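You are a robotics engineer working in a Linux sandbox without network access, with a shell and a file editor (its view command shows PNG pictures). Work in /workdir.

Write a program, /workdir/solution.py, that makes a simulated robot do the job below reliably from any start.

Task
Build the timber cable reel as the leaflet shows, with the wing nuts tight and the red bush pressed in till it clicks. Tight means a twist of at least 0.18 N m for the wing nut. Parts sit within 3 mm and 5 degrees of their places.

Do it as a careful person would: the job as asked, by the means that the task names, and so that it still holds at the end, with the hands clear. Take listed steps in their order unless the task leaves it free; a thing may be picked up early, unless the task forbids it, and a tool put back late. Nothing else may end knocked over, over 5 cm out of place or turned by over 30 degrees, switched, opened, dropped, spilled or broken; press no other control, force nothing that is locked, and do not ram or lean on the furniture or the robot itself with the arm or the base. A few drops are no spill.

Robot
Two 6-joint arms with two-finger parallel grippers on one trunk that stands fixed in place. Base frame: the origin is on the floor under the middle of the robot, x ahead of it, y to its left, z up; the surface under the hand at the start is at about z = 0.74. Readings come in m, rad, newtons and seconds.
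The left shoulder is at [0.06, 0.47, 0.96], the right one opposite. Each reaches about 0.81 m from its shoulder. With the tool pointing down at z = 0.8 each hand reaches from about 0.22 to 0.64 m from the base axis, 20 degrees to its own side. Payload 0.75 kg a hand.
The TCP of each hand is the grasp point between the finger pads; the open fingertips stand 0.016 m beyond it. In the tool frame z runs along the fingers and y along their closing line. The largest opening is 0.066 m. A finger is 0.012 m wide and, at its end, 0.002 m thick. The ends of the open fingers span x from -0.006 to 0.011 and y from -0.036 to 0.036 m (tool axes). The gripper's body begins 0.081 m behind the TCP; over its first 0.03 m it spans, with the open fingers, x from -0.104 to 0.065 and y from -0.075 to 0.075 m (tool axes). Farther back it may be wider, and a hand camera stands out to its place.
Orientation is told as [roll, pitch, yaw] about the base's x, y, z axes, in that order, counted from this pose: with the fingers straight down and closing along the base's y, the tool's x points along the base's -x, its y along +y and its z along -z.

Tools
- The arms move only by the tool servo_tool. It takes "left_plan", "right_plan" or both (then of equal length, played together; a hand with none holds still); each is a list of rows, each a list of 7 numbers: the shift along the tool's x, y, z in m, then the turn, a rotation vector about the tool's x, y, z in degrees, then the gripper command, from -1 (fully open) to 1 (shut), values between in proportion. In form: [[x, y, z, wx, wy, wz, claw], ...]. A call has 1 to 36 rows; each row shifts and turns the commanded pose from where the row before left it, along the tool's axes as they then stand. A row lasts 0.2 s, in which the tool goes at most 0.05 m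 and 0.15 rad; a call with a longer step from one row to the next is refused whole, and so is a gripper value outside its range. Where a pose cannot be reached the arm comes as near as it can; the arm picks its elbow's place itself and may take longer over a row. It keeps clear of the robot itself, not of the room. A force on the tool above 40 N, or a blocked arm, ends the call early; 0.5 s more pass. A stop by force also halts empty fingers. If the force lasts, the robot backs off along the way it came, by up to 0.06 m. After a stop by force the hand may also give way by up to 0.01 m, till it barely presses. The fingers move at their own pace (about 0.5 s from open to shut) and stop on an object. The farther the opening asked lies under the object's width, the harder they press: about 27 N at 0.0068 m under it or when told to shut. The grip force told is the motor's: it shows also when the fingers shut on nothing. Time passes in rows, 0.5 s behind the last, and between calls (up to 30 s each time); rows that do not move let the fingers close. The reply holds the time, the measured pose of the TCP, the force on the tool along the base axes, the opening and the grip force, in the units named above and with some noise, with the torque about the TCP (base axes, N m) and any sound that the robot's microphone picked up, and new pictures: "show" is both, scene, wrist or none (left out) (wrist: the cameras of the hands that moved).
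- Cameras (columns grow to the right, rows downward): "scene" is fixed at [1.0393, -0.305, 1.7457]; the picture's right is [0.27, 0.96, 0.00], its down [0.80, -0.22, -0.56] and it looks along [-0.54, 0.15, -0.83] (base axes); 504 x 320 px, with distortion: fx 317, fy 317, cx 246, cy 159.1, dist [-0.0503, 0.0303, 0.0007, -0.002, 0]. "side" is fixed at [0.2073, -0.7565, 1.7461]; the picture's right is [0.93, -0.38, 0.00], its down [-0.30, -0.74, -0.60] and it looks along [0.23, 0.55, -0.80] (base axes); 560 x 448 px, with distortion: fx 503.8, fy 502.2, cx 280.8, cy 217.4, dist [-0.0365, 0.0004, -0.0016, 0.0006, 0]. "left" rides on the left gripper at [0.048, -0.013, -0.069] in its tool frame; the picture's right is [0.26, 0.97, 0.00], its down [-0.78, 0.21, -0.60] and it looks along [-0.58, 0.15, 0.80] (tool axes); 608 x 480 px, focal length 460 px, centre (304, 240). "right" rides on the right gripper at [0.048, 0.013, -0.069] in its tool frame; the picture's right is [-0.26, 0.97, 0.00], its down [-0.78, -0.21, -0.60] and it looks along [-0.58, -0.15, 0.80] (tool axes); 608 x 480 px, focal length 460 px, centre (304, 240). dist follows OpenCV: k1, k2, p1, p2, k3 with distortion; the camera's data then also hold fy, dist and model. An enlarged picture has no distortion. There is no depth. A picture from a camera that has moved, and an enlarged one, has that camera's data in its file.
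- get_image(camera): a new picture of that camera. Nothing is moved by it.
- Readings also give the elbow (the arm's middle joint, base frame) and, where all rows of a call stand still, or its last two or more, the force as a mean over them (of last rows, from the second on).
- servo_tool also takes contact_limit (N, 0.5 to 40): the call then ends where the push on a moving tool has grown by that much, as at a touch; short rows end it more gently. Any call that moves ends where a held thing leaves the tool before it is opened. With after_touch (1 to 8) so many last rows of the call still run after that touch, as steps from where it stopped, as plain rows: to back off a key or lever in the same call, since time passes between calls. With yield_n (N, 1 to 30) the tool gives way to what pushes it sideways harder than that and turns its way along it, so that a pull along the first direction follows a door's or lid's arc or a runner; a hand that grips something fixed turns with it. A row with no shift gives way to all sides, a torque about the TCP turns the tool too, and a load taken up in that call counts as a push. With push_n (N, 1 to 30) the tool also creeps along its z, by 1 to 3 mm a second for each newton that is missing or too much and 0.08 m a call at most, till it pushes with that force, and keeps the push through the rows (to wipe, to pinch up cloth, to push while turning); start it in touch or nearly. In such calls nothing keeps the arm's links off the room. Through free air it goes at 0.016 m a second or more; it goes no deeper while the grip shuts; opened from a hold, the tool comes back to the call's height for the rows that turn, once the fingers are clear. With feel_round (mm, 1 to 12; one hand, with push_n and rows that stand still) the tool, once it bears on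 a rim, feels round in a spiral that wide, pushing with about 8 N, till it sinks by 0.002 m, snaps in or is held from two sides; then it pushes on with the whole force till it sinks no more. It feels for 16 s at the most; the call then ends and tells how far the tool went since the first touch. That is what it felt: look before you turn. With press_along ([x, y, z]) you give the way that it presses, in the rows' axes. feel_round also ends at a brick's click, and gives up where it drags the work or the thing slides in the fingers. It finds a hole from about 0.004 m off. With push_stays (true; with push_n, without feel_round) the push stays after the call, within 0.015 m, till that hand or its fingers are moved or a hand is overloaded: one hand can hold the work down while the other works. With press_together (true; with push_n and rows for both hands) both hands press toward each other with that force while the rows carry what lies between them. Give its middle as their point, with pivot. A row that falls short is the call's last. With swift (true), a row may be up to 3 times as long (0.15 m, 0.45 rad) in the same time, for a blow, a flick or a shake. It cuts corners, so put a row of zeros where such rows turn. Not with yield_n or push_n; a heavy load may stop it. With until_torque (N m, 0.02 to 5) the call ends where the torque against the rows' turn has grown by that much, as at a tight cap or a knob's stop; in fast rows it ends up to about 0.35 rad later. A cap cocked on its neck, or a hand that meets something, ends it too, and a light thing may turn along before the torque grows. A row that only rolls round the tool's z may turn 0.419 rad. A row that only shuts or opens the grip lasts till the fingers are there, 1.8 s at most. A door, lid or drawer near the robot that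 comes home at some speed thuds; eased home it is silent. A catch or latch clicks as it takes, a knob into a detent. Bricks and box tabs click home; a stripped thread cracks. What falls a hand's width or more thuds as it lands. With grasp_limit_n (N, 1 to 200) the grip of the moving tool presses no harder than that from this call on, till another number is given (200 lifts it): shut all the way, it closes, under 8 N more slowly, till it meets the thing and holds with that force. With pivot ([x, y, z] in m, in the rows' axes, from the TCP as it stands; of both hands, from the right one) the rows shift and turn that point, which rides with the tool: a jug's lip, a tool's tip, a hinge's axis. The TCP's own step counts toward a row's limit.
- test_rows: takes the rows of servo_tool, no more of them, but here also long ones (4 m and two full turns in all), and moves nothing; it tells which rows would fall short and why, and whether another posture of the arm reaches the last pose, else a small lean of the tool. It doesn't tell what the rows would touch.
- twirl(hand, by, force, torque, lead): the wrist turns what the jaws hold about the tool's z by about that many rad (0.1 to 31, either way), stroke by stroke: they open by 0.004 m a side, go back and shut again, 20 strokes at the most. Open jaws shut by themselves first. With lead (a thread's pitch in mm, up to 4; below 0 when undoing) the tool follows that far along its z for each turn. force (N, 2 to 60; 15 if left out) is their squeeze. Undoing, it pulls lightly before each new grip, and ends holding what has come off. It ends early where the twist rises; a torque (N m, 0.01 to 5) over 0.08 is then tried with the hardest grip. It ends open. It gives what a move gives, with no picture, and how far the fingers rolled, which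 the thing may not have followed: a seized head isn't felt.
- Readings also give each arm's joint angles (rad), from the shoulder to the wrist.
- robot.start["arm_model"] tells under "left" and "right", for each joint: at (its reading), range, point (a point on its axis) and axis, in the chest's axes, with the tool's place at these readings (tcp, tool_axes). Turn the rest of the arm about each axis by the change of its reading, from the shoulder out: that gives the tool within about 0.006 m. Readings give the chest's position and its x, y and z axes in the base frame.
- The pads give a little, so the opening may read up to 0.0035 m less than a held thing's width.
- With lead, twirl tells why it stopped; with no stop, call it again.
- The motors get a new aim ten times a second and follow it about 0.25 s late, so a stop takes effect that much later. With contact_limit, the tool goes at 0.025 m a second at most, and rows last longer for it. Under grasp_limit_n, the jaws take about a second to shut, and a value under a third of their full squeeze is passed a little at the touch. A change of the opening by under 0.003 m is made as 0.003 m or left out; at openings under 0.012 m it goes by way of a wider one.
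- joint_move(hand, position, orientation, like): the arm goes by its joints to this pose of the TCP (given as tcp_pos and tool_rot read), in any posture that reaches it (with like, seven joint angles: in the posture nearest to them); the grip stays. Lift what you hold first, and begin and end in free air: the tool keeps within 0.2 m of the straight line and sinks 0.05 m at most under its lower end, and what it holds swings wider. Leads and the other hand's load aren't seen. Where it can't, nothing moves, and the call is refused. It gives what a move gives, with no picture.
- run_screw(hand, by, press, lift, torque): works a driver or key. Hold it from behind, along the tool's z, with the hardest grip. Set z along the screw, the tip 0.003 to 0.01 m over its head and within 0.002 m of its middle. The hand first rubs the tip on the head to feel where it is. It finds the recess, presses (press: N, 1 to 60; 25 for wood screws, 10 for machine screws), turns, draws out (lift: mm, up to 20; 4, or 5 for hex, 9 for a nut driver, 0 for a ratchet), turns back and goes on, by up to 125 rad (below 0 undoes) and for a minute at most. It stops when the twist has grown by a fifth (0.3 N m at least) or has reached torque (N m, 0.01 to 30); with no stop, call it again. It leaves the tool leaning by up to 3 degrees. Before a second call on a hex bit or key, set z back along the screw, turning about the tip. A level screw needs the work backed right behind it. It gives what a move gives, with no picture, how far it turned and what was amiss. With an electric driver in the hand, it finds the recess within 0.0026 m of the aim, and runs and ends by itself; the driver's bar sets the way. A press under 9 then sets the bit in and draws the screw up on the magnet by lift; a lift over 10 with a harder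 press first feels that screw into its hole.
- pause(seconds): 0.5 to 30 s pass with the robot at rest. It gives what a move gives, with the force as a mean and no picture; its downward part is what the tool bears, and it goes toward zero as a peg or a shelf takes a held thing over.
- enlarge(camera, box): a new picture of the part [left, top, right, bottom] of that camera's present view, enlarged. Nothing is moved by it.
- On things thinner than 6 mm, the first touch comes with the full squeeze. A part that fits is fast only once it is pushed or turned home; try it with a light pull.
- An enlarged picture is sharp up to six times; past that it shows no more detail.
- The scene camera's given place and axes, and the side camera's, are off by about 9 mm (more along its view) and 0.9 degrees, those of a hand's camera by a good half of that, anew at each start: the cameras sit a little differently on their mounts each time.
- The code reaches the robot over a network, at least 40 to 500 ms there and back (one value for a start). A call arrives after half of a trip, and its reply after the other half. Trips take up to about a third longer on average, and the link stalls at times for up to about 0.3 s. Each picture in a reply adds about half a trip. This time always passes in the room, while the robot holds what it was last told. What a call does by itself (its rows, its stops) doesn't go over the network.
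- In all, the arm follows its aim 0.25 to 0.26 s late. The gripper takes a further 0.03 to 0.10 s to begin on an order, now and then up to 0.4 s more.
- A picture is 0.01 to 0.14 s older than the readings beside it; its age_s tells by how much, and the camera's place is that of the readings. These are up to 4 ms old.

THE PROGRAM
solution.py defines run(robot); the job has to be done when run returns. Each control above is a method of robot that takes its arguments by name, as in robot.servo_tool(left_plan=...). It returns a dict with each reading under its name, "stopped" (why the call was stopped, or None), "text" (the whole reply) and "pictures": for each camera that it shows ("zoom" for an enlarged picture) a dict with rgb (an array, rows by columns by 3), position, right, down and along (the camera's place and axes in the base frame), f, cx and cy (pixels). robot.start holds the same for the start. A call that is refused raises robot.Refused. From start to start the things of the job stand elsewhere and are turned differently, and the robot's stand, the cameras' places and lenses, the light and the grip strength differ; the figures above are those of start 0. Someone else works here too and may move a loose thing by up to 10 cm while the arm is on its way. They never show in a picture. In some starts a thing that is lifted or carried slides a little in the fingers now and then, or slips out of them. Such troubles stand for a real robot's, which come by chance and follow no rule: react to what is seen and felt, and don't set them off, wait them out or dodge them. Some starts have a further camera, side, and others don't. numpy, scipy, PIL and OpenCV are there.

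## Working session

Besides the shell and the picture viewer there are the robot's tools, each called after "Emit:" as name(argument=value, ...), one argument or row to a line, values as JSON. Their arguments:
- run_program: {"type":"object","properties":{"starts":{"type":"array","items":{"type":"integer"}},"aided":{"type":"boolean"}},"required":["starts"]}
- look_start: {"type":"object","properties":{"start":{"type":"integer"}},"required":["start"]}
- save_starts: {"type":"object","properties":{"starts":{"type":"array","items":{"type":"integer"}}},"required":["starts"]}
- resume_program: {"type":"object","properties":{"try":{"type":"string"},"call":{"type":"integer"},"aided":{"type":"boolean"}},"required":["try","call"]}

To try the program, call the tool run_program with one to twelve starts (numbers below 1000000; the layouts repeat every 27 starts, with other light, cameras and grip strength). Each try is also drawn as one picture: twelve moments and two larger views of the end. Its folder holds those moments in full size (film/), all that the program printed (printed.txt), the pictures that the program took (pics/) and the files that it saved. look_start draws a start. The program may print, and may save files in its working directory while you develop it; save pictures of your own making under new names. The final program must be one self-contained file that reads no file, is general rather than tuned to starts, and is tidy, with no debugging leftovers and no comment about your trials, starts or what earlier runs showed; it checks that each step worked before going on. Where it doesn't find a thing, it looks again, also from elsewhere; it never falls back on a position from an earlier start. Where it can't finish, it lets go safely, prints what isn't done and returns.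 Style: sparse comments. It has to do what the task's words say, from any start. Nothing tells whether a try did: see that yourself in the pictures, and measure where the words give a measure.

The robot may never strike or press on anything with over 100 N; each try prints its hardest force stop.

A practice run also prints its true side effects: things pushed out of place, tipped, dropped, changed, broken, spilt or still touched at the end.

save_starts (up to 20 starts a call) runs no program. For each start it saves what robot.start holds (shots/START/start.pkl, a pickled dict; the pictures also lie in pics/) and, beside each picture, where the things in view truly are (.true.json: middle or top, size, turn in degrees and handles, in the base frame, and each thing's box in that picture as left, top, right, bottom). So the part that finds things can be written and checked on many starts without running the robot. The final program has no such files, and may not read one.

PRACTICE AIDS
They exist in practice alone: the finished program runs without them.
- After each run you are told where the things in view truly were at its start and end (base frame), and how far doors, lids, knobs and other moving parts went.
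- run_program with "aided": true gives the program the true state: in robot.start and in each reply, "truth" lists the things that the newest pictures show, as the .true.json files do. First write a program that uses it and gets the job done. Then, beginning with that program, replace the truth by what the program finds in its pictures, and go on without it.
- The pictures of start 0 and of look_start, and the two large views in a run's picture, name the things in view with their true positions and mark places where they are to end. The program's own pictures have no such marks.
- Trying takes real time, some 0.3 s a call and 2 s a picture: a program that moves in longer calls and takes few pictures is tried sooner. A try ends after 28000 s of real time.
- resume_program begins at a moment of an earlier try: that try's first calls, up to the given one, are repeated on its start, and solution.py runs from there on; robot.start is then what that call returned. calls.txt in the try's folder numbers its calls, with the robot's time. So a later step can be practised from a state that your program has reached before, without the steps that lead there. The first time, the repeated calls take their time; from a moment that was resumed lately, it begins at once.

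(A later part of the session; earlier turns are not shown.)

```bash
cd /workdir; cat src/a_math.py src/b_arm.py
```

```text
"""Builds the timber cable reel: tube, eight staves, upper flange, washers, wing nuts, red bush."""
import contextlib
import copy
import itertools

import cv2
import numpy as np
from scipy.optimize import least_squares
from scipy.spatial import ConvexHull

cv2.setNumThreads(1)
MM = 0.001
DEG = np.pi / 180
BENCH = 0.74
X, Y, Z = np.eye(3)


class Trouble(Exception):
    """A step did not work out."""


# ---------------------------------------------------------------- poses

def unit(v):
    return v / (np.linalg.norm(v, axis=-1, keepdims=True) + 1e-12)


def norm(v):
    return float(np.linalg.norm(v))


def wrap(a, period=2 * np.pi):
    return (a + period / 2) % period - period / 2


def heading(a):
    return np.array([np.cos(a), np.sin(a), 0.0])


def bearing(v):
    return float(np.arctan2(v[1], v[0]))


def rot(v):
    return cv2.Rodrigues(np.asarray(v, float))[0]


def rotvec(R):
    v = 0.5 * np.array([R[2, 1] - R[1, 2], R[0, 2] - R[2, 0], R[1, 0] - R[0, 1]])
    s, c = norm(v), (R[0, 0] + R[1, 1] + R[2, 2] - 1) / 2
    if s < 1e-6:
        return v if c > 0 else cv2.Rodrigues(np.ascontiguousarray(R[:3, :3]))[0].ravel()
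    return v * np.arctan2(s, c) / s


def swing(a, b):
    """The least rotation that takes direction a to direction b."""
    v = np.cross(a, b)
    return rot(unit(v) * np.arctan2(norm(v), a @ b))


def pose(p=(0, 0, 0), R=None):
    T = np.eye(4)
    T[:3, 3] = p
    if R is not None:
        T[:3, :3] = R
    return T


def flat(x, y, z, yaw=0.0):
    return pose((x, y, z), rot(Z * yaw))


def inv(T):
    return pose(-T[:3, :3].T @ T[:3, 3], T[:3, :3].T)


def put(T, P):
    return np.asarray(P, float) @ T[:3, :3].T + T[:3, 3]


def at(T):
    return T[:3, 3].copy()


def yaw_of(T):
    return bearing(T[:3, 0])


def lean_of(T):
    return float(np.arccos(np.clip(T[2, 2], -1, 1)))


def moved(T, v):
    return pose(v) @ T


def nudge(T, d):
    """T shifted by d[:3] and turned about its own origin by d[3:], both along the outer axes."""
    return pose(T[:3, 3] + d[:3], rot(d[3:]) @ T[:3, :3])


def gap(A, B):
    """The nudge that takes B to A."""
    return np.r_[A[:3, 3] - B[:3, 3], rotvec(A[:3, :3] @ B[:3, :3].T)]


def levelled(T):
    return pose(at(T), swing(T[:3, 2], Z) @ T[:3, :3])


def skew(v):
    return np.array([[0, -v[2], v[1]], [v[2], 0, -v[0]], [-v[1], v[0], 0]])


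def downward(yaw, pitch=0.0):
    """Tool axes with the camera looking toward yaw, the fingers leaning that way by pitch."""
    return rot(Z * yaw) @ rot(-Y * pitch) @ np.diag([-1.0, 1.0, -1.0])


# ---------------------------------------------------------------- arms

WRIST_TO_TOOL = np.array([[0.0, 0, 1], [0, 1, 0], [-1, 0, 0]])
OPENING, TIP, PAD = 66 * MM, 15.7 * MM, 4 * MM
# Half the band in which friction holds each joint against its command, in rad; the shoulder's grows with its load.
STICTION = np.array([2.6, 2.0, 4.8, 4.0, 4.5, 4.2]) * 1e-3
SHOULDER, ROLL = np.eye(6)[[1, 5]]
# How far off a joint ends once it has been moved.
SCATTER = np.array([1.2, 2.6, 1.8, 2.0, 2.0, 2.0]) * 1e-3


class Arm:
    """One arm: its kinematics, the error of its readings and its moves. Poses are true poses."""

    def __init__(self, robot, side):
        self.robot, self.side, self.reply = robot, side, robot.start
        model = robot.start['arm_model'][side]
        joints = [0, 1, 3, 4, 5, 6]
        points = np.array(model['point'] + [model['tcp']])
        self.mirror = 1 if side == 'right' else -1
        self.signs = np.array([self.mirror, 1, 1, self.mirror, 1, self.mirror])
        self.base = points[1] + robot.start['chest position']
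        self.links = [norm(points[b] - points[a]) for a, b in ((1, 3), (3, 5), (5, 7))]
        upper = points[3] - points[1]
        self.rest = np.arctan2(upper[2], upper[:2] @ unit(points[5, :2] - points[1, :2])) + model['at'][1]
        self.limits = np.array(model['range'])[joints]
        self.error = np.zeros(16)
        self.load = 0.0
        self.slack = np.zeros(6)
        self.opening = OPENING
        self.doubt = 61
        self.looked = None
        self.parked = self.clicked = False
        self.part = self.grasp = self.held = None
        self.read(robot.start)
        self.lens = inv(self.chain(self.q)[0]) @ camera_pose(robot.start['pictures'][side])

    def chain(self, q):
        """Tool pose, joint axes and points on them, for the arm without errors."""
        turn = rot(Z * q[0])
        lift = self.rest - q[1]
        elbow = self.base + turn @ np.array([np.cos(lift), 0, np.sin(lift)]) * self.links[0]
        fore = turn @ rot(Y * (q[1] + q[2] - np.pi / 2))
        wrist = elbow + fore[:, 0] * self.links[1]
        hand = fore @ rot(X * q[3]) @ rot(Y * q[4])
        T = pose(wrist + hand[:, 0] * self.links[2], hand @ rot(X * q[5]) @ WRIST_TO_TOOL)
        axes = np.array([Z, turn[:, 1], turn[:, 1], fore[:, 0], hand[:, 1], hand[:, 0]])
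        return T, axes, np.array([self.base, self.base, elbow, wrist, wrist, wrist])

    def place_wrist(self, azimuth, out, up, pointing):
        """The first five joints for a wrist place and a finger direction, or None."""
        a, b, _ = self.links
        span = np.hypot(out, up)
        if not 0.12 < span < a + b - 1e-4:
            return None
        lift = np.arctan2(up, out) + np.arccos((a * a + span * span - b * b) / (2 * a * span))
        pitch = np.arctan2(up - a * np.sin(lift), out - a * np.cos(lift))
        d = (rot(Z * azimuth) @ rot(-Y * pitch)).T @ pointing
        shoulder = self.rest - lift
        return np.array([azimuth, shoulder, np.pi / 2 - shoulder - pitch,
                         np.arctan2(d[1], -d[2]), np.arccos(np.clip(d[0], -1, 1)), 0.0])

    def unchain(self, T):
        w = at(T) - T[:3, 2] * self.links[2] - self.base
        q = self.place_wrist(bearing(w), np.hypot(w[0], w[1]), w[2], T[:3, 2])
        if q is not None:
            x = self.chain(q)[0][:3, :3].T @ T[:3, 0]
            q[5] = np.arctan2(x[1], x[0])
        return q

    def torques(self, q, load):
        """Gravity's torque on each joint, from rough link masses."""
        T, axes, points = self.chain(q)
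        places = np.array([(points[1] + points[2]) / 2, (points[2] + points[3]) / 2, put(T, (0, 0, -0.115)), at(T)])
        weights = np.array([7.8, 6.9, 8.8, load]) * (np.arange(6)[:, None] <= [1, 2, 4, 4])
        arms = weights @ places - weights.sum(1)[:, None] * points
        return axes[:, 1] * arms[:, 0] - axes[:, 0] * arms[:, 1]

    def bend(self, q, load=None):
        """True joint angles less the read ones."""
        give = np.r_[0, self.error[12:16], 0]
        return self.error[:6] + give * (self.torques(q, self.load if load is None else load) - [0, 6, 3.5, 0, 0, 0])

    def true(self, q, load=None):
        return self.chain(q + self.bend(q, load))[0]

    def mount(self):
        return self.lens @ pose(self.error[6:9], rot(self.error[9:12]))

    def solve(self, T, spare=0.0):
        """Joint readings at which the tool truly is at T, or None."""
        aim = self.unchain(T)
        if aim is None:
            return None
        q = aim - self.bend(aim - self.bend(aim))
        room = np.minimum(q - self.limits[:, 0], self.limits[:, 1] - q)
        straight = np.pi / 2 - self.rest
        if room.min() < 0.08 + spare or q[2] < straight + 0.2 + spare or q[4] < 0.2 + spare or abs(q[3]) > 2.0:
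            return None
        return q

    def read(self, reply):
        self.reply = reply
        angles = np.array(reply[self.side + '_joint angles'])[[0, 1, 3, 4, 5, 6]] * self.signs
        roll, pitch, yaw = reply[self.side + '_tool_rot']
        T = pose(reply[self.side + '_tcp_pos'], rot(Z * yaw) @ rot(Y * pitch) @ rot(X * roll) @ downward(0))
        q = self.unchain(T)
        self.q = q if q is not None and np.abs(q - angles).max() < 0.02 else angles

    @property
    def tool(self):
        return self.true(self.q)

    @property
    def width(self):
        return self.reply[self.side + '_width']

    @property
    def twist(self):
        return self.reply[self.side + '_wrist_torque'][2]

    def send(self, rows, aim=None, **options):
        """Runs rows that take the joints' command to aim, or leave it. False if they ended early."""
        claw = float(np.clip(1 - 2 * self.opening / OPENING, -1, 1))
        rows = [[float(v) for v in row] + [claw] for row in rows]
        aim = self.q + self.slack if aim is None else aim
        self.parked = False
        self.read(self.robot.servo_tool(**{self.side + '_plan': rows}, **options))
        heard = self.reply['text'].partition('heard:')[2].partition('\n')[0]
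        if heard: log('  HEARD', heard)
        self.clicked |= 'snap' in heard or 'click' in heard
        stopped = self.reply['stopped'] or 'out of reach' in self.reply['text']
        self.slack = np.zeros(6) if stopped else aim - self.q
        return not stopped

    def follow(self, path, rest=0, show=None, bearing_on=False, lead=1, **options):
        """Runs through joint readings, leading each joint by its friction. False if it ended early."""
        path = list(path)
        band = lead * (STICTION + SHOULDER * 0.0017 * abs(self.torques(path[-1], self.load)[1]))
        while path:
            last, slack, rows = self.q, np.clip(self.slack, -band, band), []
            T = self.chain(last + self.slack)[0]
            while path and len(rows) < 30:
                q = path.pop(0)
                slack = np.where(np.abs(q - last) > 4e-4, np.sign(q - last) * band, slack)
                U = self.chain(q + slack)[0]
                d = gap(inv(T) @ U, np.eye(4))
                count = int(max(norm(d[:3]) / 0.049, norm(d[3:]) / 0.148)) + 1
                rows += [np.r_[rot(-d[3:] * k / count) @ d[:3], d[3:] / DEG] / count for k in range(count)]
                T, last = U, q
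            rows += [np.zeros(6)] * (0 if path else rest)
            if not self.send(rows, last + slack, **options, **({'show': show} if show and not path else {})):
                return False
            if lead and not bearing_on:
                self.slack = np.clip(self.slack, -band, band)
        return True

    def arc(self, start, goal):
        """Joint readings from start to goal, with the wrist going round the shoulder."""
        ends = []
        for q in (start, goal):
            T, _, points = self.chain(q)
            w = points[3] - self.base
            ends.append(np.r_[q[0], w @ heading(q[0]), w[2], rot(-Z * q[0]) @ T[:3, 2], q[5] + q[3] * np.cos(q[4])])
        d = ends[1] - ends[0]
        shift = norm(at(self.chain(goal)[0]) - at(self.chain(start)[0]))
        path = []
        for t in eased(max(shift / 0.038, abs(d[0]) / 0.085, np.hypot(norm(d[3:6]), d[6] - d[0]) / 0.125))[:-1]:
            s = ends[0] + t * d
            pointing = unit(s[3:6])
            up = s[2] + self.links[2] * (s[5] - pointing[2])
            q = self.place_wrist(s[0], min(s[1], np.sqrt(0.603 ** 2 - up ** 2)), up, rot(Z * s[0]) @ pointing)
            q[5] = s[6] - q[3] * np.cos(q[4])
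            path.append(np.clip(q, self.limits[:, 0] + 0.06, self.limits[:, 1] - 0.06))
        return path + [goal]

    def line(self, start, goal, step=0.025):
        """Joint readings along the straight way between two poses."""
        d = gap(goal, start)
        path = [self.solve(nudge(start, d * t), -0.06) for t in eased(max(norm(d[:3]) / step, norm(d[3:]) / 0.11))]
        if any(q is None for q in path) or np.abs(np.diff(path + path[-1:], axis=0)).max() > 1.0:
            raise Trouble('the %s hand cannot go straight there' % self.side)
        return path

    def glide(self, goal, step=0.025, **options):
        return self.follow(self.line(self.tool, goal, step), **options)

    def raised(self, T, height):
        """T lifted to that height, and drawn in as far as the arm's reach asks."""
        inward = -heading(bearing(at(T) - self.base))
        for pull in np.arange(0, 0.2, 0.01):
            U = moved(T, Z * max(height - T[2, 3], 0) + inward * pull)
            if self.solve(U, -0.02) is not None:
                return U
        raise Trouble('the %s hand cannot rise there' % self.side)

    def rise(self, T, height):
        """Joint readings from T up to that height."""
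        steps = eased((height - T[2, 3]) / 0.035) if height > T[2, 3] + 0.003 else []
        return [self.solve(self.raised(T, T[2, 3] + t * (height - T[2, 3])), -0.06) for t in steps]

    def across(self, start, goal):
        """Like arc, but by way of an upright hand where the wrist would pass through straight."""
        path = self.arc(start, goal)
        if min(q[4] for q in path) < min(start[4], goal[4], 0.3) - 0.03:
            middle = self.chain(path[len(path) // 2])[0]
            upright = self.raised(pose(at(middle), swing(middle[:3, 2], -Z) @ middle[:3, :3]), 0)
            via = self.solve(upright, -0.06)
            path = self.arc(start, via) + self.arc(via, goal)
        return path

    def viewpoint(self, target, R, distance, row=120):
        """The pose with axes R that has the target in that picture row, so far from the camera."""
        return pose(target - R @ put(self.mount(), unit(np.array([0, (row - 240) / 460, 1])) * distance), R)

    def jacobian(self, q, point):
        _, axes, places = self.chain(q + self.bend(q))
        return np.vstack([np.cross(axes, put(self.true(q), point) - places).T, axes.T])

    def dipped(self, point, z):
        """The joints as they are, but with the shoulder turned till that point of the tool is at z."""
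        q = self.q
        for _ in range(2):
            q = q + SHOULDER * (z - put(self.true(q), point)[2]) / self.jacobian(q, point)[2, 1]
        return q

    def settle(self, goal, point=(PAD, 0, 0.01), within=0.7 * MM, upright=None, tries=6):
        """Moves as few joints as will do, till that point of the tool is at its goal.

        Without upright, the point is only lined up, so that the shoulder alone will lower it to the goal."""
        weights = 1 / np.array([within, within, upright or 1, 0.02, 0.02, 0.025])
        for attempt in range(tries + 1):
            q = self.q if upright else self.dipped(point, put(goal, point)[2])
            miss = weights * gap(goal @ pose(point), self.true(q) @ pose(point))
            if norm(miss) < 1 + 0.1 * attempt or attempt == tries:
                log('  settle', attempt, miss / weights * 1e3, round((self.tool[2, 3] - goal[2, 3]) * 1e3, 1))
                return
            J = self.jacobian(q, point)
            J = (J if upright else J - np.outer(J[:, 1], J[2] / J[2, 1])) * weights[:, None]
            choices = []
            for moving in itertools.product((0, 1), repeat=6):
                step = np.linalg.solve((J * moving).T @ (J * moving) + 300 * np.eye(6), (J * moving).T @ miss)
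                choices.append((norm(miss - J @ step) ** 2 + norm(J * moving * SCATTER) ** 2, step))
            step = min(choices[1:], key=lambda choice: choice[0])[1]
            if not upright and put(self.true(self.q + step), point)[2] < put(goal, point)[2] + 1.5 * MM:
                step -= SHOULDER * 0.006
            self.follow([self.q + step])

    def poise(self, goal, point, height):
        """The pose from which the shoulder alone lowers that point of the tool by height to its goal."""
        q = self.solve(goal, -0.06)
        if q is None:
            raise Trouble('the %s hand does not reach there' % self.side)
        return self.true(q + SHOULDER * height / self.jacobian(q, point)[2, 1])

    def line_up(self, goal, point):
        """Brings that point of the tool to just above its goal."""
        above = self.poise(goal, point, 6 * MM)
        self.follow(self.line(self.tool, moved(above, Z * 5 * MM), 0.012) + [self.solve(above, -0.06)])
        self.settle(goal, point)

    def dip(self, point, z, beyond, step=4 * MM):
        """Lowers that point to z by the shoulder alone, and gives its height once it is there or borne."""
        start = self.q
        for extra in np.arange(0, beyond + 1e-6, step):
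            aim = self.dipped(point, z - extra)
            self.follow([start + SHOULDER * (aim - start)], bearing_on=True)
            height = put(self.tool, point)[2]
            if height < z + 1.5 * MM:
                break
        log('  dip', extra * 1e3, round((height - z) * 1e3, 1))
        return height

    def borne_down(self, q, beyond):
        """The joints led past q by that much, so that the tool pushes straight down."""
        lever = self.jacobian(q, np.zeros(3))[2]
        push = np.array([0, lever[1], 0.6 * lever[2], 0, 0, 0])
        return q - push * beyond / (push @ lever)

    def press(self, goal, beyond, step=0.008):
        """Goes to the goal and bears down; gives how far above the goal the tool stays."""
        path = self.line(self.tool, goal, step)
        self.follow(path + [self.borne_down(path[-1], beyond)], bearing_on=True)
        return self.tool[2, 3] - goal[2, 3]

    def touch_down(self, goal):
        """Goes down to the goal and on, till something bears the tool."""
        self.glide(moved(goal, Z * 2 * MM), 0.008)
        start = self.q
        for beyond in np.arange(3, 20, 4) * MM:
            aim = self.dipped(np.zeros(3), goal[2, 3] - beyond)
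            self.follow([start + SHOULDER * (aim - start)], bearing_on=True)
            if self.tool[2, 3] - goal[2, 3] + beyond > 3.5 * MM:
                break
        log('  touch', beyond * 1e3, gap(self.tool, goal) * 1e3)
        return self.tool[2, 3] - goal[2, 3]

    def roll(self, angle, pace=0.4, **options):
        """Turns the last joint alone, by pace a row. False if it ended early."""
        count = int(abs(angle) / pace) + 1
        return self.send([ROLL * angle / DEG / count] * count, self.q + self.slack + ROLL * angle, **options)

    def grip(self, opening):
        """Sets the fingers, with any push taken off the arm."""
        self.opening = opening
        self.follow([self.q], rest=2, lead=0)

    def look(self):
        """A picture taken at rest."""
        if self.side not in self.reply['pictures'] or self.looked is self.reply:
            self.send([np.zeros(6)], show='wrist')
        self.looked = self.reply
        return View(self.reply['pictures'][self.side], self)


def eased(rows):
    """Shares of a way that takes that many rows at full pace, with a gentle start and end."""
    n = int(rows + 1.7) if rows > 0.3 else 1
    pace = np.minimum(np.minimum(np.arange(n) + 1, n - np.arange(n) - 0.3) / 2, 1)
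    return np.cumsum(pace) / pace.sum()


def camera_pose(picture):
    u, _, v = np.linalg.svd(np.stack([picture['right'], picture['down'], picture['along']], 1))
    return pose(picture['position'], u @ v)
```

```bash
cd /workdir; cat src/c_vision.py src/d_parts.py
```

```text
# ---------------------------------------------------------------- seeing

class Shape:
    """A part as edge samples, round sides and convex solids, in its own frame."""

    def __init__(self, step):
        self.step, self.points, self.along = step, np.zeros((0, 3)), np.zeros((0, 3))
        self.facing, self.rounds, self.solids, self.hulls = np.zeros((0, 3)), [], [], []

    def add(self, points, along, facing=None):
        """With facing (outward, upward), the samples show only from that side."""
        self.points, self.along = np.vstack([self.points, points]), np.vstack([self.along, along])
        self.facing = np.vstack([self.facing, facing[0] * np.cross(along, Z) + facing[1] * Z if facing else 0 * along])
        return self

    def line(self, a, b, step=None, facing=None):
        a, b = np.array(a, float), np.array(b, float)
        n = int(norm(b - a) / (step or self.step)) + 1
        return self.add(a + (b - a) * ((np.arange(n) + 0.5) / n)[:, None], np.tile(unit(b - a), (n, 1)), facing)

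    def loop(self, corners, step=None, facing=None):
        for a, b in zip(corners, np.roll(corners, -1, 0)):
            self.line(a, b, step, facing)
        return self

    def ring(self, r, z, centre=(0, 0, 0), step=None, facing=None):
        points = polygon(r, z, max(10, int(2 * np.pi * r / (step or self.step))))
        return self.add(points + centre, unit(np.cross(Z, points)), facing)

    def solid(self, corners):
        planes = np.unique(np.round(ConvexHull(corners).equations, 7), axis=0)
        middle = np.mean(corners, axis=0)
        self.solids.append((planes, middle, np.linalg.norm(corners - middle, axis=1).max()))
        return self.bulk(corners)

    def bulk(self, corners):
        """A convex piece that is in the hand's way but hides no edges."""
        self.hulls.append(np.asarray(corners))
        return self

    def drum(self, r, low, high, centre=(0, 0, 0), sides=True):
        if sides:
            self.rounds.append((r, low, high, np.array(centre, float)))
        return self.solid(cylinder(r, low, high) + centre)

    def edges(self, eye):
        """The samples that the part itself does not hide from eye."""
        front = ((eye - self.points) * self.facing).sum(1) >= 0
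        points, along = [self.points[front]], [self.along[front]]
        for r, low, high, centre in self.rounds:
            span = norm((eye - centre)[:2])
            if span > 1.2 * r:
                n = int((high - low) / self.step) + 2
                heights = np.outer(low + (high - low) * (np.arange(n) + 0.5) / n, Z)
                for side in (-1, 1):
                    points.append(centre + r * heading(bearing(eye - centre) + side * np.arccos(r / span)) + heights)
                    along.append(np.tile(Z, (n, 1)))
        points, along = np.vstack(points), np.vstack(along)
        seen = ~self.hides(eye, points, -0.15 * MM)
        return points[seen], along[seen]

    def hides(self, eye, points, margin):
        hidden, rays = np.zeros(len(points), bool), points - eye
        directions = unit(rays)
        for planes, middle, radius in self.solids:
            near = np.flatnonzero((directions @ (middle - eye)) ** 2 > norm(middle - eye) ** 2 - (radius + 0.003) ** 2)
            if len(near):
                slope = rays[near] @ planes[:, :3].T + 1e-12
                t = (margin - planes[:, 3] - planes[:, :3] @ eye) / slope
                enter, leave = np.where(slope < 0, t, 0).max(1), np.where(slope > 0, t, 1).min(1)
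                hidden[near] |= enter < np.minimum(leave, 1)
        return hidden


def polygon(r, z, n, phase=0.0):
    a = phase + np.arange(n) * 2 * np.pi / n
    return np.stack([r * np.cos(a), r * np.sin(a), np.full(n, z)], 1)


def cylinder(r, low, high):
    return np.vstack([polygon(r, z, 24 if r < 0.05 else 48) for z in (low, high)])


def box(xs, ys, zs):
    return np.array([(x, y, z) for x in xs for y in ys for z in zs]) * MM


def sample(image, uv):
    flat_uv = np.asarray(uv, np.float32).reshape(-1, 2)
    n = len(flat_uv)
    grid = np.vstack([flat_uv, np.zeros((1024 - n % 1024, 2), np.float32)]).reshape(-1, 1024, 2)
    values = cv2.remap(image, grid, None, cv2.INTER_LINEAR, borderMode=cv2.BORDER_REPLICATE)
    return values.reshape((-1,) + image.shape[2:])[:n].reshape(np.shape(uv)[:-1] + image.shape[2:])


def blur(image, sigma):
    return cv2.GaussianBlur(image.astype(np.float32), (0, 0), sigma)


class View:
    """A picture with the pose of its camera."""

    def __init__(self, picture, arm=None):
        self.rgb, self.f, self.arm, self.wide = picture['rgb'], picture['f'], arm, False
        self.centre = np.array([picture['cx'], picture['cy']]) - 0.5
        self.size = np.array(self.rgb.shape[1::-1])
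        self.open = np.zeros(self.rgb.shape[:2], np.float32)
        self.open[3:-3, 3:-3] = 1
        self.grains, self.hues, self.inside = {}, {}, self.open.copy()
        if arm is None:
            self.camera = camera_pose(picture)
            K = np.array([[self.f, 0, self.centre[0]], [0, self.f, self.centre[1]], [0, 0, 1]])
            lens = K.copy()
            lens[1, 1] = picture.get('fy', self.f)
            self.rgb = cv2.undistort(self.rgb, lens, np.array(picture.get('dist', np.zeros(5))), None, K)
        else:
            self.q, self.load, self.width = arm.q, arm.load, arm.width
            self.refresh()
        self.soft = blur(np.sqrt(self.rgb.astype(np.float32)), 0.7)

    def refresh(self):
        """Places the camera by the arm's newest calibration, and masks the fingers."""
        self.tool = self.arm.true(self.q, self.load)
        self.camera = self.tool @ self.arm.mount()
        mask = np.zeros(self.rgb.shape[:2], np.uint8)
        for corners in fingers(FINGER_SHADE, self.width):
            cv2.fillConvexPoly(mask, cv2.convexHull(self.project(put(self.tool, corners)).astype(np.int32)), 1)
        self.open = self.inside * (1 - cv2.dilate(mask, np.ones((self.arm.doubt,) * 2, np.uint8)))

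    @property
    def eye(self):
        return at(self.camera)

    def project(self, points):
        p = (points - self.eye) @ self.camera[:3, :3]
        return p[..., :2] / np.maximum(p[..., 2:], 0.004) * self.f + self.centre

    def ray(self, uv):
        d = (np.asarray(uv, float) - self.centre) / self.f
        return np.concatenate([d, np.ones(d.shape[:-1] + (1,))], -1) @ self.camera[:3, :3].T

    def on_level(self, uv, z):
        d = self.ray(uv)
        return self.eye + d * ((z - self.eye[2]) / np.minimum(d[..., 2:], -1e-3))

    def shows(self, points, others=()):
        points = np.asarray(points, float)
        seen = sample(self.open, np.clip(self.project(points), -5, 2000)) > 0.5
        for shape, T in others:
            seen &= ~shape.hides(put(inv(T), self.eye), put(inv(T), points.reshape(-1, 3)), 0.7 * MM).reshape(seen.shape)
        return seen

    def edges(self, shape, T, others=()):
        """The part's edge samples that this picture should show."""
        points, along = shape.edges(put(inv(T), self.eye))
        seen = self.shows(put(T, points), others)
        return points[seen], along[seen]

    def across(self, points, along):
        uv = self.project(points)
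        t = unit(self.project(points + along * 1e-4) - uv)
        return uv, np.stack([t[..., 1], -t[..., 0]], -1)

    def search(self, uv, normals, reach):
        """Offset and strength of the best edge along each normal."""
        step = 0.5 if reach < 8 else 1.0
        offsets = np.arange(-reach - 2 * step, reach + 2.01 * step, step)
        spots = uv[:, None] + offsets[:, None] * normals[:, None]
        side = 1.2 * np.stack([-normals[:, 1], normals[:, 0]], 1)[:, None]
        profile = sample(self.soft, np.stack([spots - side, spots, spots + side])).mean(0)
        g = np.linalg.norm(profile[:, 2:] - profile[:, :-2], axis=2) / (2 * step)
        offsets = offsets[2:-2]
        peaks = (g[:, 1:-1] >= g[:, 2:]) & (g[:, 1:-1] > g[:, :-2])
        score = peaks * np.minimum(g[:, 1:-1], 1.2) * np.exp(-0.5 * (offsets / (0.8 * reach)) ** 2)
        best, rows = score.argmax(1), np.arange(len(uv))
        a, b, c = g[rows, best], g[rows, best + 1], g[rows, best + 2]
        fine = np.clip(0.5 * (a - c) / np.minimum(a - 2 * b + c, -1e-6), -1, 1)
        return offsets[best] + fine * step, b * (score.max(1) > 0)

    def grain(self, sigma):
        """Edge directions with their angle doubled, strong and faint edges weighing nearly alike."""
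        if sigma not in self.grains:
            soft = blur(self.soft, 0.7)
            gx, gy = (cv2.Sobel(soft, cv2.CV_32F, *d, scale=0.125) for d in ((1, 0), (0, 1)))
            field = np.stack([(gx * gx - gy * gy).sum(2), 2 * (gx * gy).sum(2)], -1)
            field *= (self.open / (np.linalg.norm(field, axis=2) + 0.025))[..., None]
            self.grains[sigma] = blur(field, sigma) * max(1.0, sigma / 1.5) ** 0.5
        return self.grains[sigma]

    def scan(self, shape, T, shifts, sigma, others=(), most=150):
        """Summed agreement of the part's edges with the picture at each shift, and their number."""
        points, along = shape.edges(put(inv(T), self.eye))
        points, along = put(T, points), along @ T[:3, :3].T
        keep = np.ones(len(points), bool)
        for other, U in others:
            keep &= ~other.hides(put(inv(U), self.eye), put(inv(U), points), 0.0)
        stride = keep.sum() // most + 1
        points, along = points[keep][::stride], along[keep][::stride]
        if not len(points):
            return np.zeros(len(shifts)), np.zeros(len(shifts))
        n = self.across(points, along)[1]
        wanted = np.stack([n[:, 0] ** 2 - n[:, 1] ** 2, 2 * n[:, 0] * n[:, 1]], 1)
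        uv = np.clip(self.project(points + shifts[:, None]), -5, 2000)
        seen = sample(self.open, uv)
        return ((sample(self.grain(sigma), uv) * wanted).sum(2) * seen).sum(1), seen.sum(1) + 0.15 * len(points)

    def hue(self, name):
        """Where the picture has the colour of wood, or is red or blue."""
        if not self.hues:
            r, g, b = np.moveaxis(blur(self.rgb, 1.0), 2, 0)
            total = r + g + b + 30
            self.hues = {'wood': ((r - b) / total > np.where(r > 215, 0.085, 0.12)) & (g > 0.56 * r) & (g > 1.15 * b),
                         'red': ((r - g) / total > 0.24) & (g - b < 0.25 * (r - g)),
                         'blue': ((b - r) / total > 0.17) & ((b - g) / total > 0.11)}
        return self.hues[name] * self.open


class Fit:
    """A part's pose found from its edges: T, how many samples were in view and the share that agree."""

    def __init__(self, views, shape, T, spread, reaches=(6, 3, 2), others=(), axes=None, prior=None, pivot=(0, 0, 0),
                 blunt=1):
        prior = T if prior is None else prior
        about = np.block([[np.eye(3), -skew(prior[:3, :3] @ pivot)], [np.zeros((3, 3)), np.eye(3)]])
        weigh = np.diag(1 / np.array(spread)) @ np.kron(np.eye(2), np.eye(3) if axes is None else axes.T)
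        middle, weighed = pose(pivot), weigh @ about
        self.seen, self.share = 0, 0.0
        for reach in reaches:
            pairs = []
            for view in views:
                points, along = view.edges(shape, T, others)
                if len(points):
                    uv, normals = view.across(put(T, points), along @ T[:3, :3].T)
                    offset, strength = view.search(uv, normals, reach)
                    trust = strength ** 4 / (strength ** 4 + 0.2 ** 4)
                    pairs.append((view, points, uv + offset[:, None] * normals, normals, trust))
            if not pairs:
                break
            trust = np.concatenate([pair[4] for pair in pairs])
            for scale in (reach / 2, reach / 4, max(reach / 6, 0.45)):
                J, miss = (np.concatenate(part) for part in zip(*[self.linearise(T, *pair[:4]) for pair in pairs]))
                weights = trust / (1 + (miss / scale) ** 2) ** 2 / max(scale, 0.7 * blunt) ** 2
                pull = J.T @ (weights * miss) + weighed.T @ weigh @ gap(prior @ middle, T @ middle)
                T = nudge(T, np.linalg.solve(J.T @ (J * weights[:, None]) + weighed.T @ weighed, pull))
            self.seen = len(miss)
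            self.share = float(np.mean(trust * (np.abs(miss) < 1.0)))
        self.T = T

    @staticmethod
    def linearise(T, view, points, found, normals):
        points = put(T, points)
        p = (points - view.eye) @ view.camera[:3, :3]
        xy = p[:, :2] / p[:, 2:]
        g = np.c_[normals, -(normals * xy).sum(1)] * (view.f / p[:, 2:]) @ view.camera[:3, :3].T
        return np.c_[g, np.cross(points - at(T), g)], ((found - xy * view.f - view.centre) * normals).sum(1)


def ranged(T, prior, point, eye, spread, axes=np.eye(3)):
    """T slid along the line of sight toward the prior, since size tells the range only roughly."""
    sight, off = unit(put(T, point) - eye), put(T, point) - put(prior, point)
    a, b = sight @ axes / spread, off @ axes / spread
    return moved(T, sight * np.clip(-(a @ b) / (a @ a + (2.2 * MM) ** -2), -4 * MM, 4 * MM))


def square(reach, step):
    side = np.arange(-round(reach / step), round(reach / step) + 1) * step
    return np.stack(np.broadcast_arrays(side[:, None], side, 0.0), -1).reshape(-1, 3)


def best_pose(views, shape, poses, shifts, sigma, others=()):
    """The score and pose, of all poses under all shifts, whose edges agree best with the pictures."""
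    best = -1.0, poses[0]
    for T in poses:
        total, count = np.sum([view.scan(shape, T, shifts, sigma, others) for view in views], axis=0)
        score = total / np.maximum(count, 1)
        if score.max() > best[0]:
            best = float(score.max()), moved(T, shifts[score.argmax()])
    return best


# ---------------------------------------------------------------- the hand

KNUCKLE = np.array([(-32, 0, -45), (-32, 11, -45), (21, 3, -45), (21, 28, -45)]) * MM
FINGER = np.vstack([box((-0.85, 8.7), (0, 1.65), (15.7,)), KNUCKLE])
FINGER_SHADE = np.vstack([FINGER, KNUCKLE - Z * 17 * MM])


def fingers(points, width):
    return [(points + Y * width / 2) * (1, side, 1) for side in (-1, 1)]


def skin(corners, step):
    """Points on the faces of a convex body."""
    found = []
    for a, b, c in corners[ConvexHull(corners).simplices]:
        n = int(max(norm(b - a), norm(c - a), norm(c - b)) / step * 1.5) + 1
        found += [a + (b - a) * i / n + (c - a) * j / n for i in range(n + 1) for j in range(n + 1 - i)]
    found = np.vstack([corners, found])
    return found[np.union1d(np.arange(len(corners)), np.unique(np.round(found / step), axis=0, return_index=True)[1])]


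def finger_edges():
    """The outline of the open fingers' ends, as their own camera sees it."""
    shape = Shape(2 * MM)
    ends = np.array([(9, 1.65, 15.7), (15.15, 14.4, -14.3), (-1, 0, 15.7), (-11.15, 2.67, -14.3), (9, 0, 15.7)]) * MM
    for points in fingers(ends, OPENING):
        shape.line(points[0], points[1]).line(points[2], points[3]).line(points[2], points[4], 1 * MM)
    return shape, np.vstack(fingers(ends[[2, 4]], OPENING))


FINGER_EDGES, FINGER_TIPS = finger_edges()
FINGER_SKIN = skin(FINGER, 4 * MM)
PALM_SKIN = np.vstack([skin(piece, 12 * MM) for piece in (
    box((-27, 17), (-75, 75), (-75, -105)), box((38, 64), (-36, 36), (-68, -100)),
    box((-112, -30), (-30, 30), (-96, -145)), cylinder(42 * MM, -0.24, -0.1))])
KNUCKLE_SKIN = skin(box((-28, 21), (0, 24), (-45, -75)), 10 * MM)


class Grasp:
    """The tool's pose on a part, with the pads on contact and the fingertips bite beyond it."""

    def __init__(self, contact, closing, pointing, width, bite, room=6 * MM, cost=0.0, aside=0.0):
        R = np.stack([np.cross(closing, pointing), closing, pointing], 1)
        self.T = pose(contact - R @ (PAD + aside, 0, TIP - bite), R)
        self.contact, self.width, self.cost = np.asarray(contact, float), width, cost
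        self.opening = min(width + 2 * room, OPENING)
        self.tilt = float(np.arccos(np.clip(-pointing[2], -1, 1)))


def fan(closings, tilts):
    """Closing and pointing directions, leaning from straight down about the closing line."""
    return [(n, rot(n * tilt * DEG) @ -Z, tilt * DEG) for n in closings for tilt in tilts]


AROUND = [heading(a) for a in np.arange(0, 360, 30) * DEG]


# ---------------------------------------------------------------- the parts (origins at their feet)

PLY, FLOOR, ROD_TOP = 16 * MM, 7 * MM, 126 * MM
DECK = 114 * MM
RIM_RADIUS = 120.25 * MM
THREAD, PITCH, SPIGOT = 6.7 * MM, 1.25 * MM, 7.5 * MM
RODS = polygon(56 * MM, 0, 4, np.pi / 4)


class Rest:
    """A way to lie on a flat top, with the outline seen from above at that level."""

    def __init__(self, T, level, outlines, span=0, step=15, play=None, rolls=(0,)):
        self.T, self.level, self.yaws = T, level, np.arange(0, span or 1, step) * DEG
        self.play, self.rolls = np.array(play or ((-12, -6, 0, 6, 12) if span else (0,))) * DEG, np.array(rolls) * DEG
        self.extent = float(np.linalg.norm(outlines[0][:, :2], axis=1).max())
        self.outline = Shape(max(1.2 * MM, self.extent / 30))
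        for corners in outlines:
            self.outline.loop(corners * (1, 1, 0))


class Kind:
    def __init__(self, name, count, shape, colour, weight, rests, grasps, is_round=False, close_up=None):
        self.name, self.count, self.shape, self.colour, self.weight = name, count, shape, colour, weight
        self.rests, self.grasps, self.is_round, self.close_up = rests, grasps, is_round, close_up or shape
        corners = np.vstack(shape.hulls)
        self.middle = (corners.min(0) + corners.max(0)) / 2
        self.radius = float(np.linalg.norm(corners - self.middle, axis=1).max())
        self.skin = np.vstack([skin(hull, max(8 * MM, self.radius / 6)) for hull in shape.hulls])


def annulus(outer, inner):
    return [polygon(outer, 0, 24), polygon(inner, 0, 16)[::-1]]


def oblong(length, width):
    return [np.array([(1, 1, 0), (-1, 1, 0), (-1, -1, 0), (1, -1, 0)]) * (length, width, 0) / 2]


def octagon(apothem, z):
    return polygon(apothem / np.cos(np.pi / 8), z, 8)


def rod_end(shape, rod, low, top):
    return shape.ring(2.8 * MM, top, rod, 1.2 * MM).drum(3.9 * MM, low, top - 3 * MM, rod).bulk(
        cylinder(4 * MM, low, top) + rod)


def lower_flange():
    shape = Shape(7 * MM).ring(RIM_RADIUS, PLY, step=4 * MM).ring(83.3 * MM, PLY).loop(octagon(61.9 * MM, PLY))
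    shape.ring(81.4 * MM, 13.8 * MM, facing=(-1, 0.7)).ring(81.4 * MM, FLOOR, facing=(-1, -0.15))
    shape.loop(octagon(63.8 * MM, 13.8 * MM), facing=(1, 0.7)).loop(octagon(63.8 * MM, FLOOR), facing=(1, -0.15))
    shape.ring(14.5 * MM, PLY, step=4 * MM).ring(10.4 * MM, FLOOR, step=4 * MM, facing=(-1, 0))
    for rod in RODS:
        rod_end(shape, rod, 99 * MM, ROD_TOP).drum(3.9 * MM, PLY, 99 * MM, rod, sides=False)
    return shape.bulk(cylinder(RIM_RADIUS, 0, PLY))


def upper_flange():
    shape = Shape(3 * MM).ring(RIM_RADIUS, PLY, step=5 * MM).ring(RIM_RADIUS, 0.3 * MM, step=8 * MM, facing=(1, -0.1))
    shape.ring(20 * MM, 31.6 * MM).ring(13.25 * MM, 31.6 * MM).ring(20 * MM, PLY, facing=(1, -0.1))
    arrow = np.array([(-24, 99.8), (8, 99.8), (8, 105), (26, 97), (8, 89), (8, 94.2), (-24, 94.2)])
    for k, rod in enumerate(RODS):
        shape.ring(4.6 * MM, PLY, rod, 1.5 * MM)
        shape.loop(put(flat(0, 0, PLY, k * np.pi / 2), np.c_[arrow, np.zeros(7)] * MM), 6 * MM)
    shape.drum(20 * MM, PLY, 31.6 * MM).drum(RIM_RADIUS, 0, PLY, sides=False)
    grasps = [Grasp(Z * 25 * MM, n, a, 40 * MM, 6.5 * MM - 5 * MM * abs(tilt), 9 * MM)
              for n, a, tilt in fan(AROUND, (0, -15, 15, 30))]
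    rest = Rest(np.eye(4), PLY, [polygon(RIM_RADIUS, 0, 48)], play=range(-45, 45, 3))
    return Kind('upper flange', 1, shape, 'wood', 3.5, [rest], grasps)


def tube():
    length = 114 * MM
    shape = Shape(5 * MM).drum(12.9 * MM, 0, length).ring(12.9 * MM, 0.7 * MM, step=3 * MM, facing=(1, -0.1))
    for z, up in ((length, 1), (0, -1)):
        shape.ring(12.2 * MM, z, step=2 * MM, facing=(0, up)).ring(10.4 * MM, z, step=2 * MM, facing=(0, up))
    rests = [Rest(np.eye(4), length, [polygon(10 * MM, 0, 24)[::-1]]),
             Rest(pose((-length / 2, 0, 13 * MM), rot(Y * np.pi / 2)), 13 * MM, oblong(length, 24 * MM), 180, 5)]
    grasps = [Grasp(Z * (length - 12 * MM), n, a, 26 * MM, 8 * MM, 8 * MM)
              for n, a, _ in fan(AROUND, (0, -15, 15, -30, 30, -45, 45, -60, 60, -75, 75))]
    return Kind('tube', 1, shape, 'steel', 1.0, rests, grasps, True)


def stave_profile(inset, z):
    a = np.linspace(-1, 1, 9) * np.arcsin((30.4 * MM - 1.2 * inset) / (81.5 * MM - inset))
    back = [heading(b) * (81.5 * MM - inset) - X * 73.05 * MM for b in a]
    face = [np.array([inset - 8.45 * MM, side * (26.05 * MM - 0.67 * inset), 0]) for side in (1, -1)]
    return np.array(back + face) + Z * z


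def stave():
    """Its x points out of the reel, through the rounded back."""
    top, shoulder, foot = stave_profile(0.65 * MM, 0.1), stave_profile(0, 98.4 * MM), stave_profile(0, 1.2 * MM)
    shape = Shape(4 * MM).loop(top, 2.5 * MM, (-1, -0.45)).loop(shoulder, 2.5 * MM, (1, 0.45))
    close_up = Shape(2 * MM).loop(top, 1.5 * MM).loop(shoulder, 1.2 * MM, (1, 0.45))
    for version in (shape, close_up):
        version.loop(foot, facing=(1, 0)).solid(np.vstack([top, shoulder, stave_profile(0, 0)]))
        for k in (0, 8, 9, 10):
            version.line(foot[k], shoulder[k])
    rests = [Rest(np.eye(4), 99 * MM, [shoulder], 360, 10)]
    for side, level, width in ((-1, 10.5 * MM, 60 * MM), (1, 16 * MM, 52 * MM)):
        T = pose((-side * 0.05, 0, 8.1 * MM), rot(Y * side * np.pi / 2))
        rests.append(Rest(T, level, oblong(0.1, width), 180, 5))
    # Leaning forward, the hand's camera sees the stave's foot.
    grasps = [Grasp(Z * 89 * MM, n, a, 16.2 * MM, 7 * MM, cost=1.2 * (tilt <= 0))
              for n, a, tilt in fan((X, -X), range(-75, 76, 15))]
    grasps += [Grasp((2 * MM, 0, 80 * MM), n, a, 59.7 * MM, 3 * MM, cost=1.5)
               for n, a, tilt in fan((Y, -Y), range(-90, 91, 15)) if abs(tilt) > 0.7]
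    return Kind('stave', 8, shape, 'wood', 0.4, rests, grasps, close_up=close_up)


def washer():
    shape = Shape(1.5 * MM).ring(11.7 * MM, 4 * MM).ring(5.15 * MM, 4 * MM).drum(12 * MM, 0, 4 * MM, sides=False)
    shape.ring(12 * MM, 0.3 * MM, step=3 * MM, facing=(1, -0.1))
    grasps = [Grasp(Z * 2 * MM, n, a, 24 * MM, (2 - 1.8 * abs(np.sin(tilt))) / np.cos(tilt) * MM,
                    aside=3 * MM * np.sign(tilt)) for n, a, tilt in fan(AROUND, (0, -15, 15, -30, 30, 40))]
    return Kind('washer', 4, shape, 'steel', 0.1, [Rest(np.eye(4), 4 * MM, annulus(11.7 * MM, 5.15 * MM))], grasps, True)


def wing_nut():
    """Its x runs along the wings."""
    wing = np.array([(7.7, 2.7), (14, 7), (17, 14), (16, 20), (12.4, 21), (5.8, 10)]) * MM
    shape = Shape(1.6 * MM).ring(7.9 * MM, 0.5 * MM).ring(7.9 * MM, 9.5 * MM).drum(7.9 * MM, 0, 10 * MM)
    shape.ring(5.1 * MM, 10 * MM, facing=(0, 1)).ring(5.1 * MM, 0, facing=(0, -1))
    for side in (-1, 1):
        faces = [np.c_[side * wing[:, 0], np.full(6, y), wing[:, 1]] for y in (-1.75 * MM, 1.75 * MM)]
        shape.solid(np.vstack(faces))
        for face in faces:
            for a, b in zip(face, face[1:]):
                shape.line(a, b)
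    half = np.c_[np.vstack([(7.9 * MM, 0), wing]) - (0, 10.5 * MM), np.zeros(7)]
    lying = pose((0, -10.5 * MM, 8 * MM), rot(-X * np.pi / 2))
    rests = [Rest(np.eye(4), 10 * MM, annulus(7.7 * MM, 5.1 * MM), 180, play=range(-90, 90, 6)),
             Rest(lying, 10 * MM, [np.vstack([half, half[::-1] * (-1, 1, 1)])], 360, 15, rolls=range(-20, 21, 10))]
    grasps = [Grasp(Z * 14.5 * MM, n, a, 34 * MM, bite * MM, 5 * MM, cost) for bite, cost in ((4.5, 0), (1.5, 1))
              for n, a, _ in fan((X, -X), range(-105, 106, 15))]
    grasps += [Grasp(Z * 6 * MM, n, -Z, 16 * MM, 4 * MM, aside=-2 * MM) for n in (Y, -Y)]
    return Kind('wing nut', 4, shape, 'steel', 0.1, rests, grasps)


def bush():
    top = 14.5 * MM
    shape = Shape(2.5 * MM).ring(19.2 * MM, top).ring(10 * MM, top, facing=(0, 1)).drum(19.2 * MM, 7.5 * MM, top)
    shape.ring(19.2 * MM, 7.5 * MM, facing=(1, -0.1)).drum(12.8 * MM, 0, 7.5 * MM, sides=False)
    grasps = [Grasp(Z * 11.5 * MM, n, a, 38.4 * MM, 3 * MM, 7 * MM) for n, a, _ in fan(AROUND, (0, -15, 15, -30, 30, 45))]
    return Kind('bush', 1, shape, 'red', 0.1, [Rest(np.eye(4), top, annulus(19.2 * MM, 10 * MM))], grasps, True)


RIM = Shape(5 * MM).ring(RIM_RADIUS, PLY)
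OUTLINE = Shape(5 * MM).ring(RIM_RADIUS, PLY, facing=(-1, 0)).ring(RIM_RADIUS, 0.5 * MM, facing=(1, 0))
LOWER = lower_flange()
KINDS = TUBE, STAVE, UPPER, WASHER, NUT, BUSH = tube(), stave(), upper_flange(), washer(), wing_nut(), bush()
BY_BARREL = NUT.grasps[-2:]
ON_COLLAR = [Grasp(Z * 14.5 * MM, n, -Z, 27 * MM, 0, 0) for n in AROUND]
BY_WINGS = Grasp(Z * 14.5 * MM, X, -Z, 34 * MM, 6.5 * MM, 5 * MM, aside=-PAD)
```

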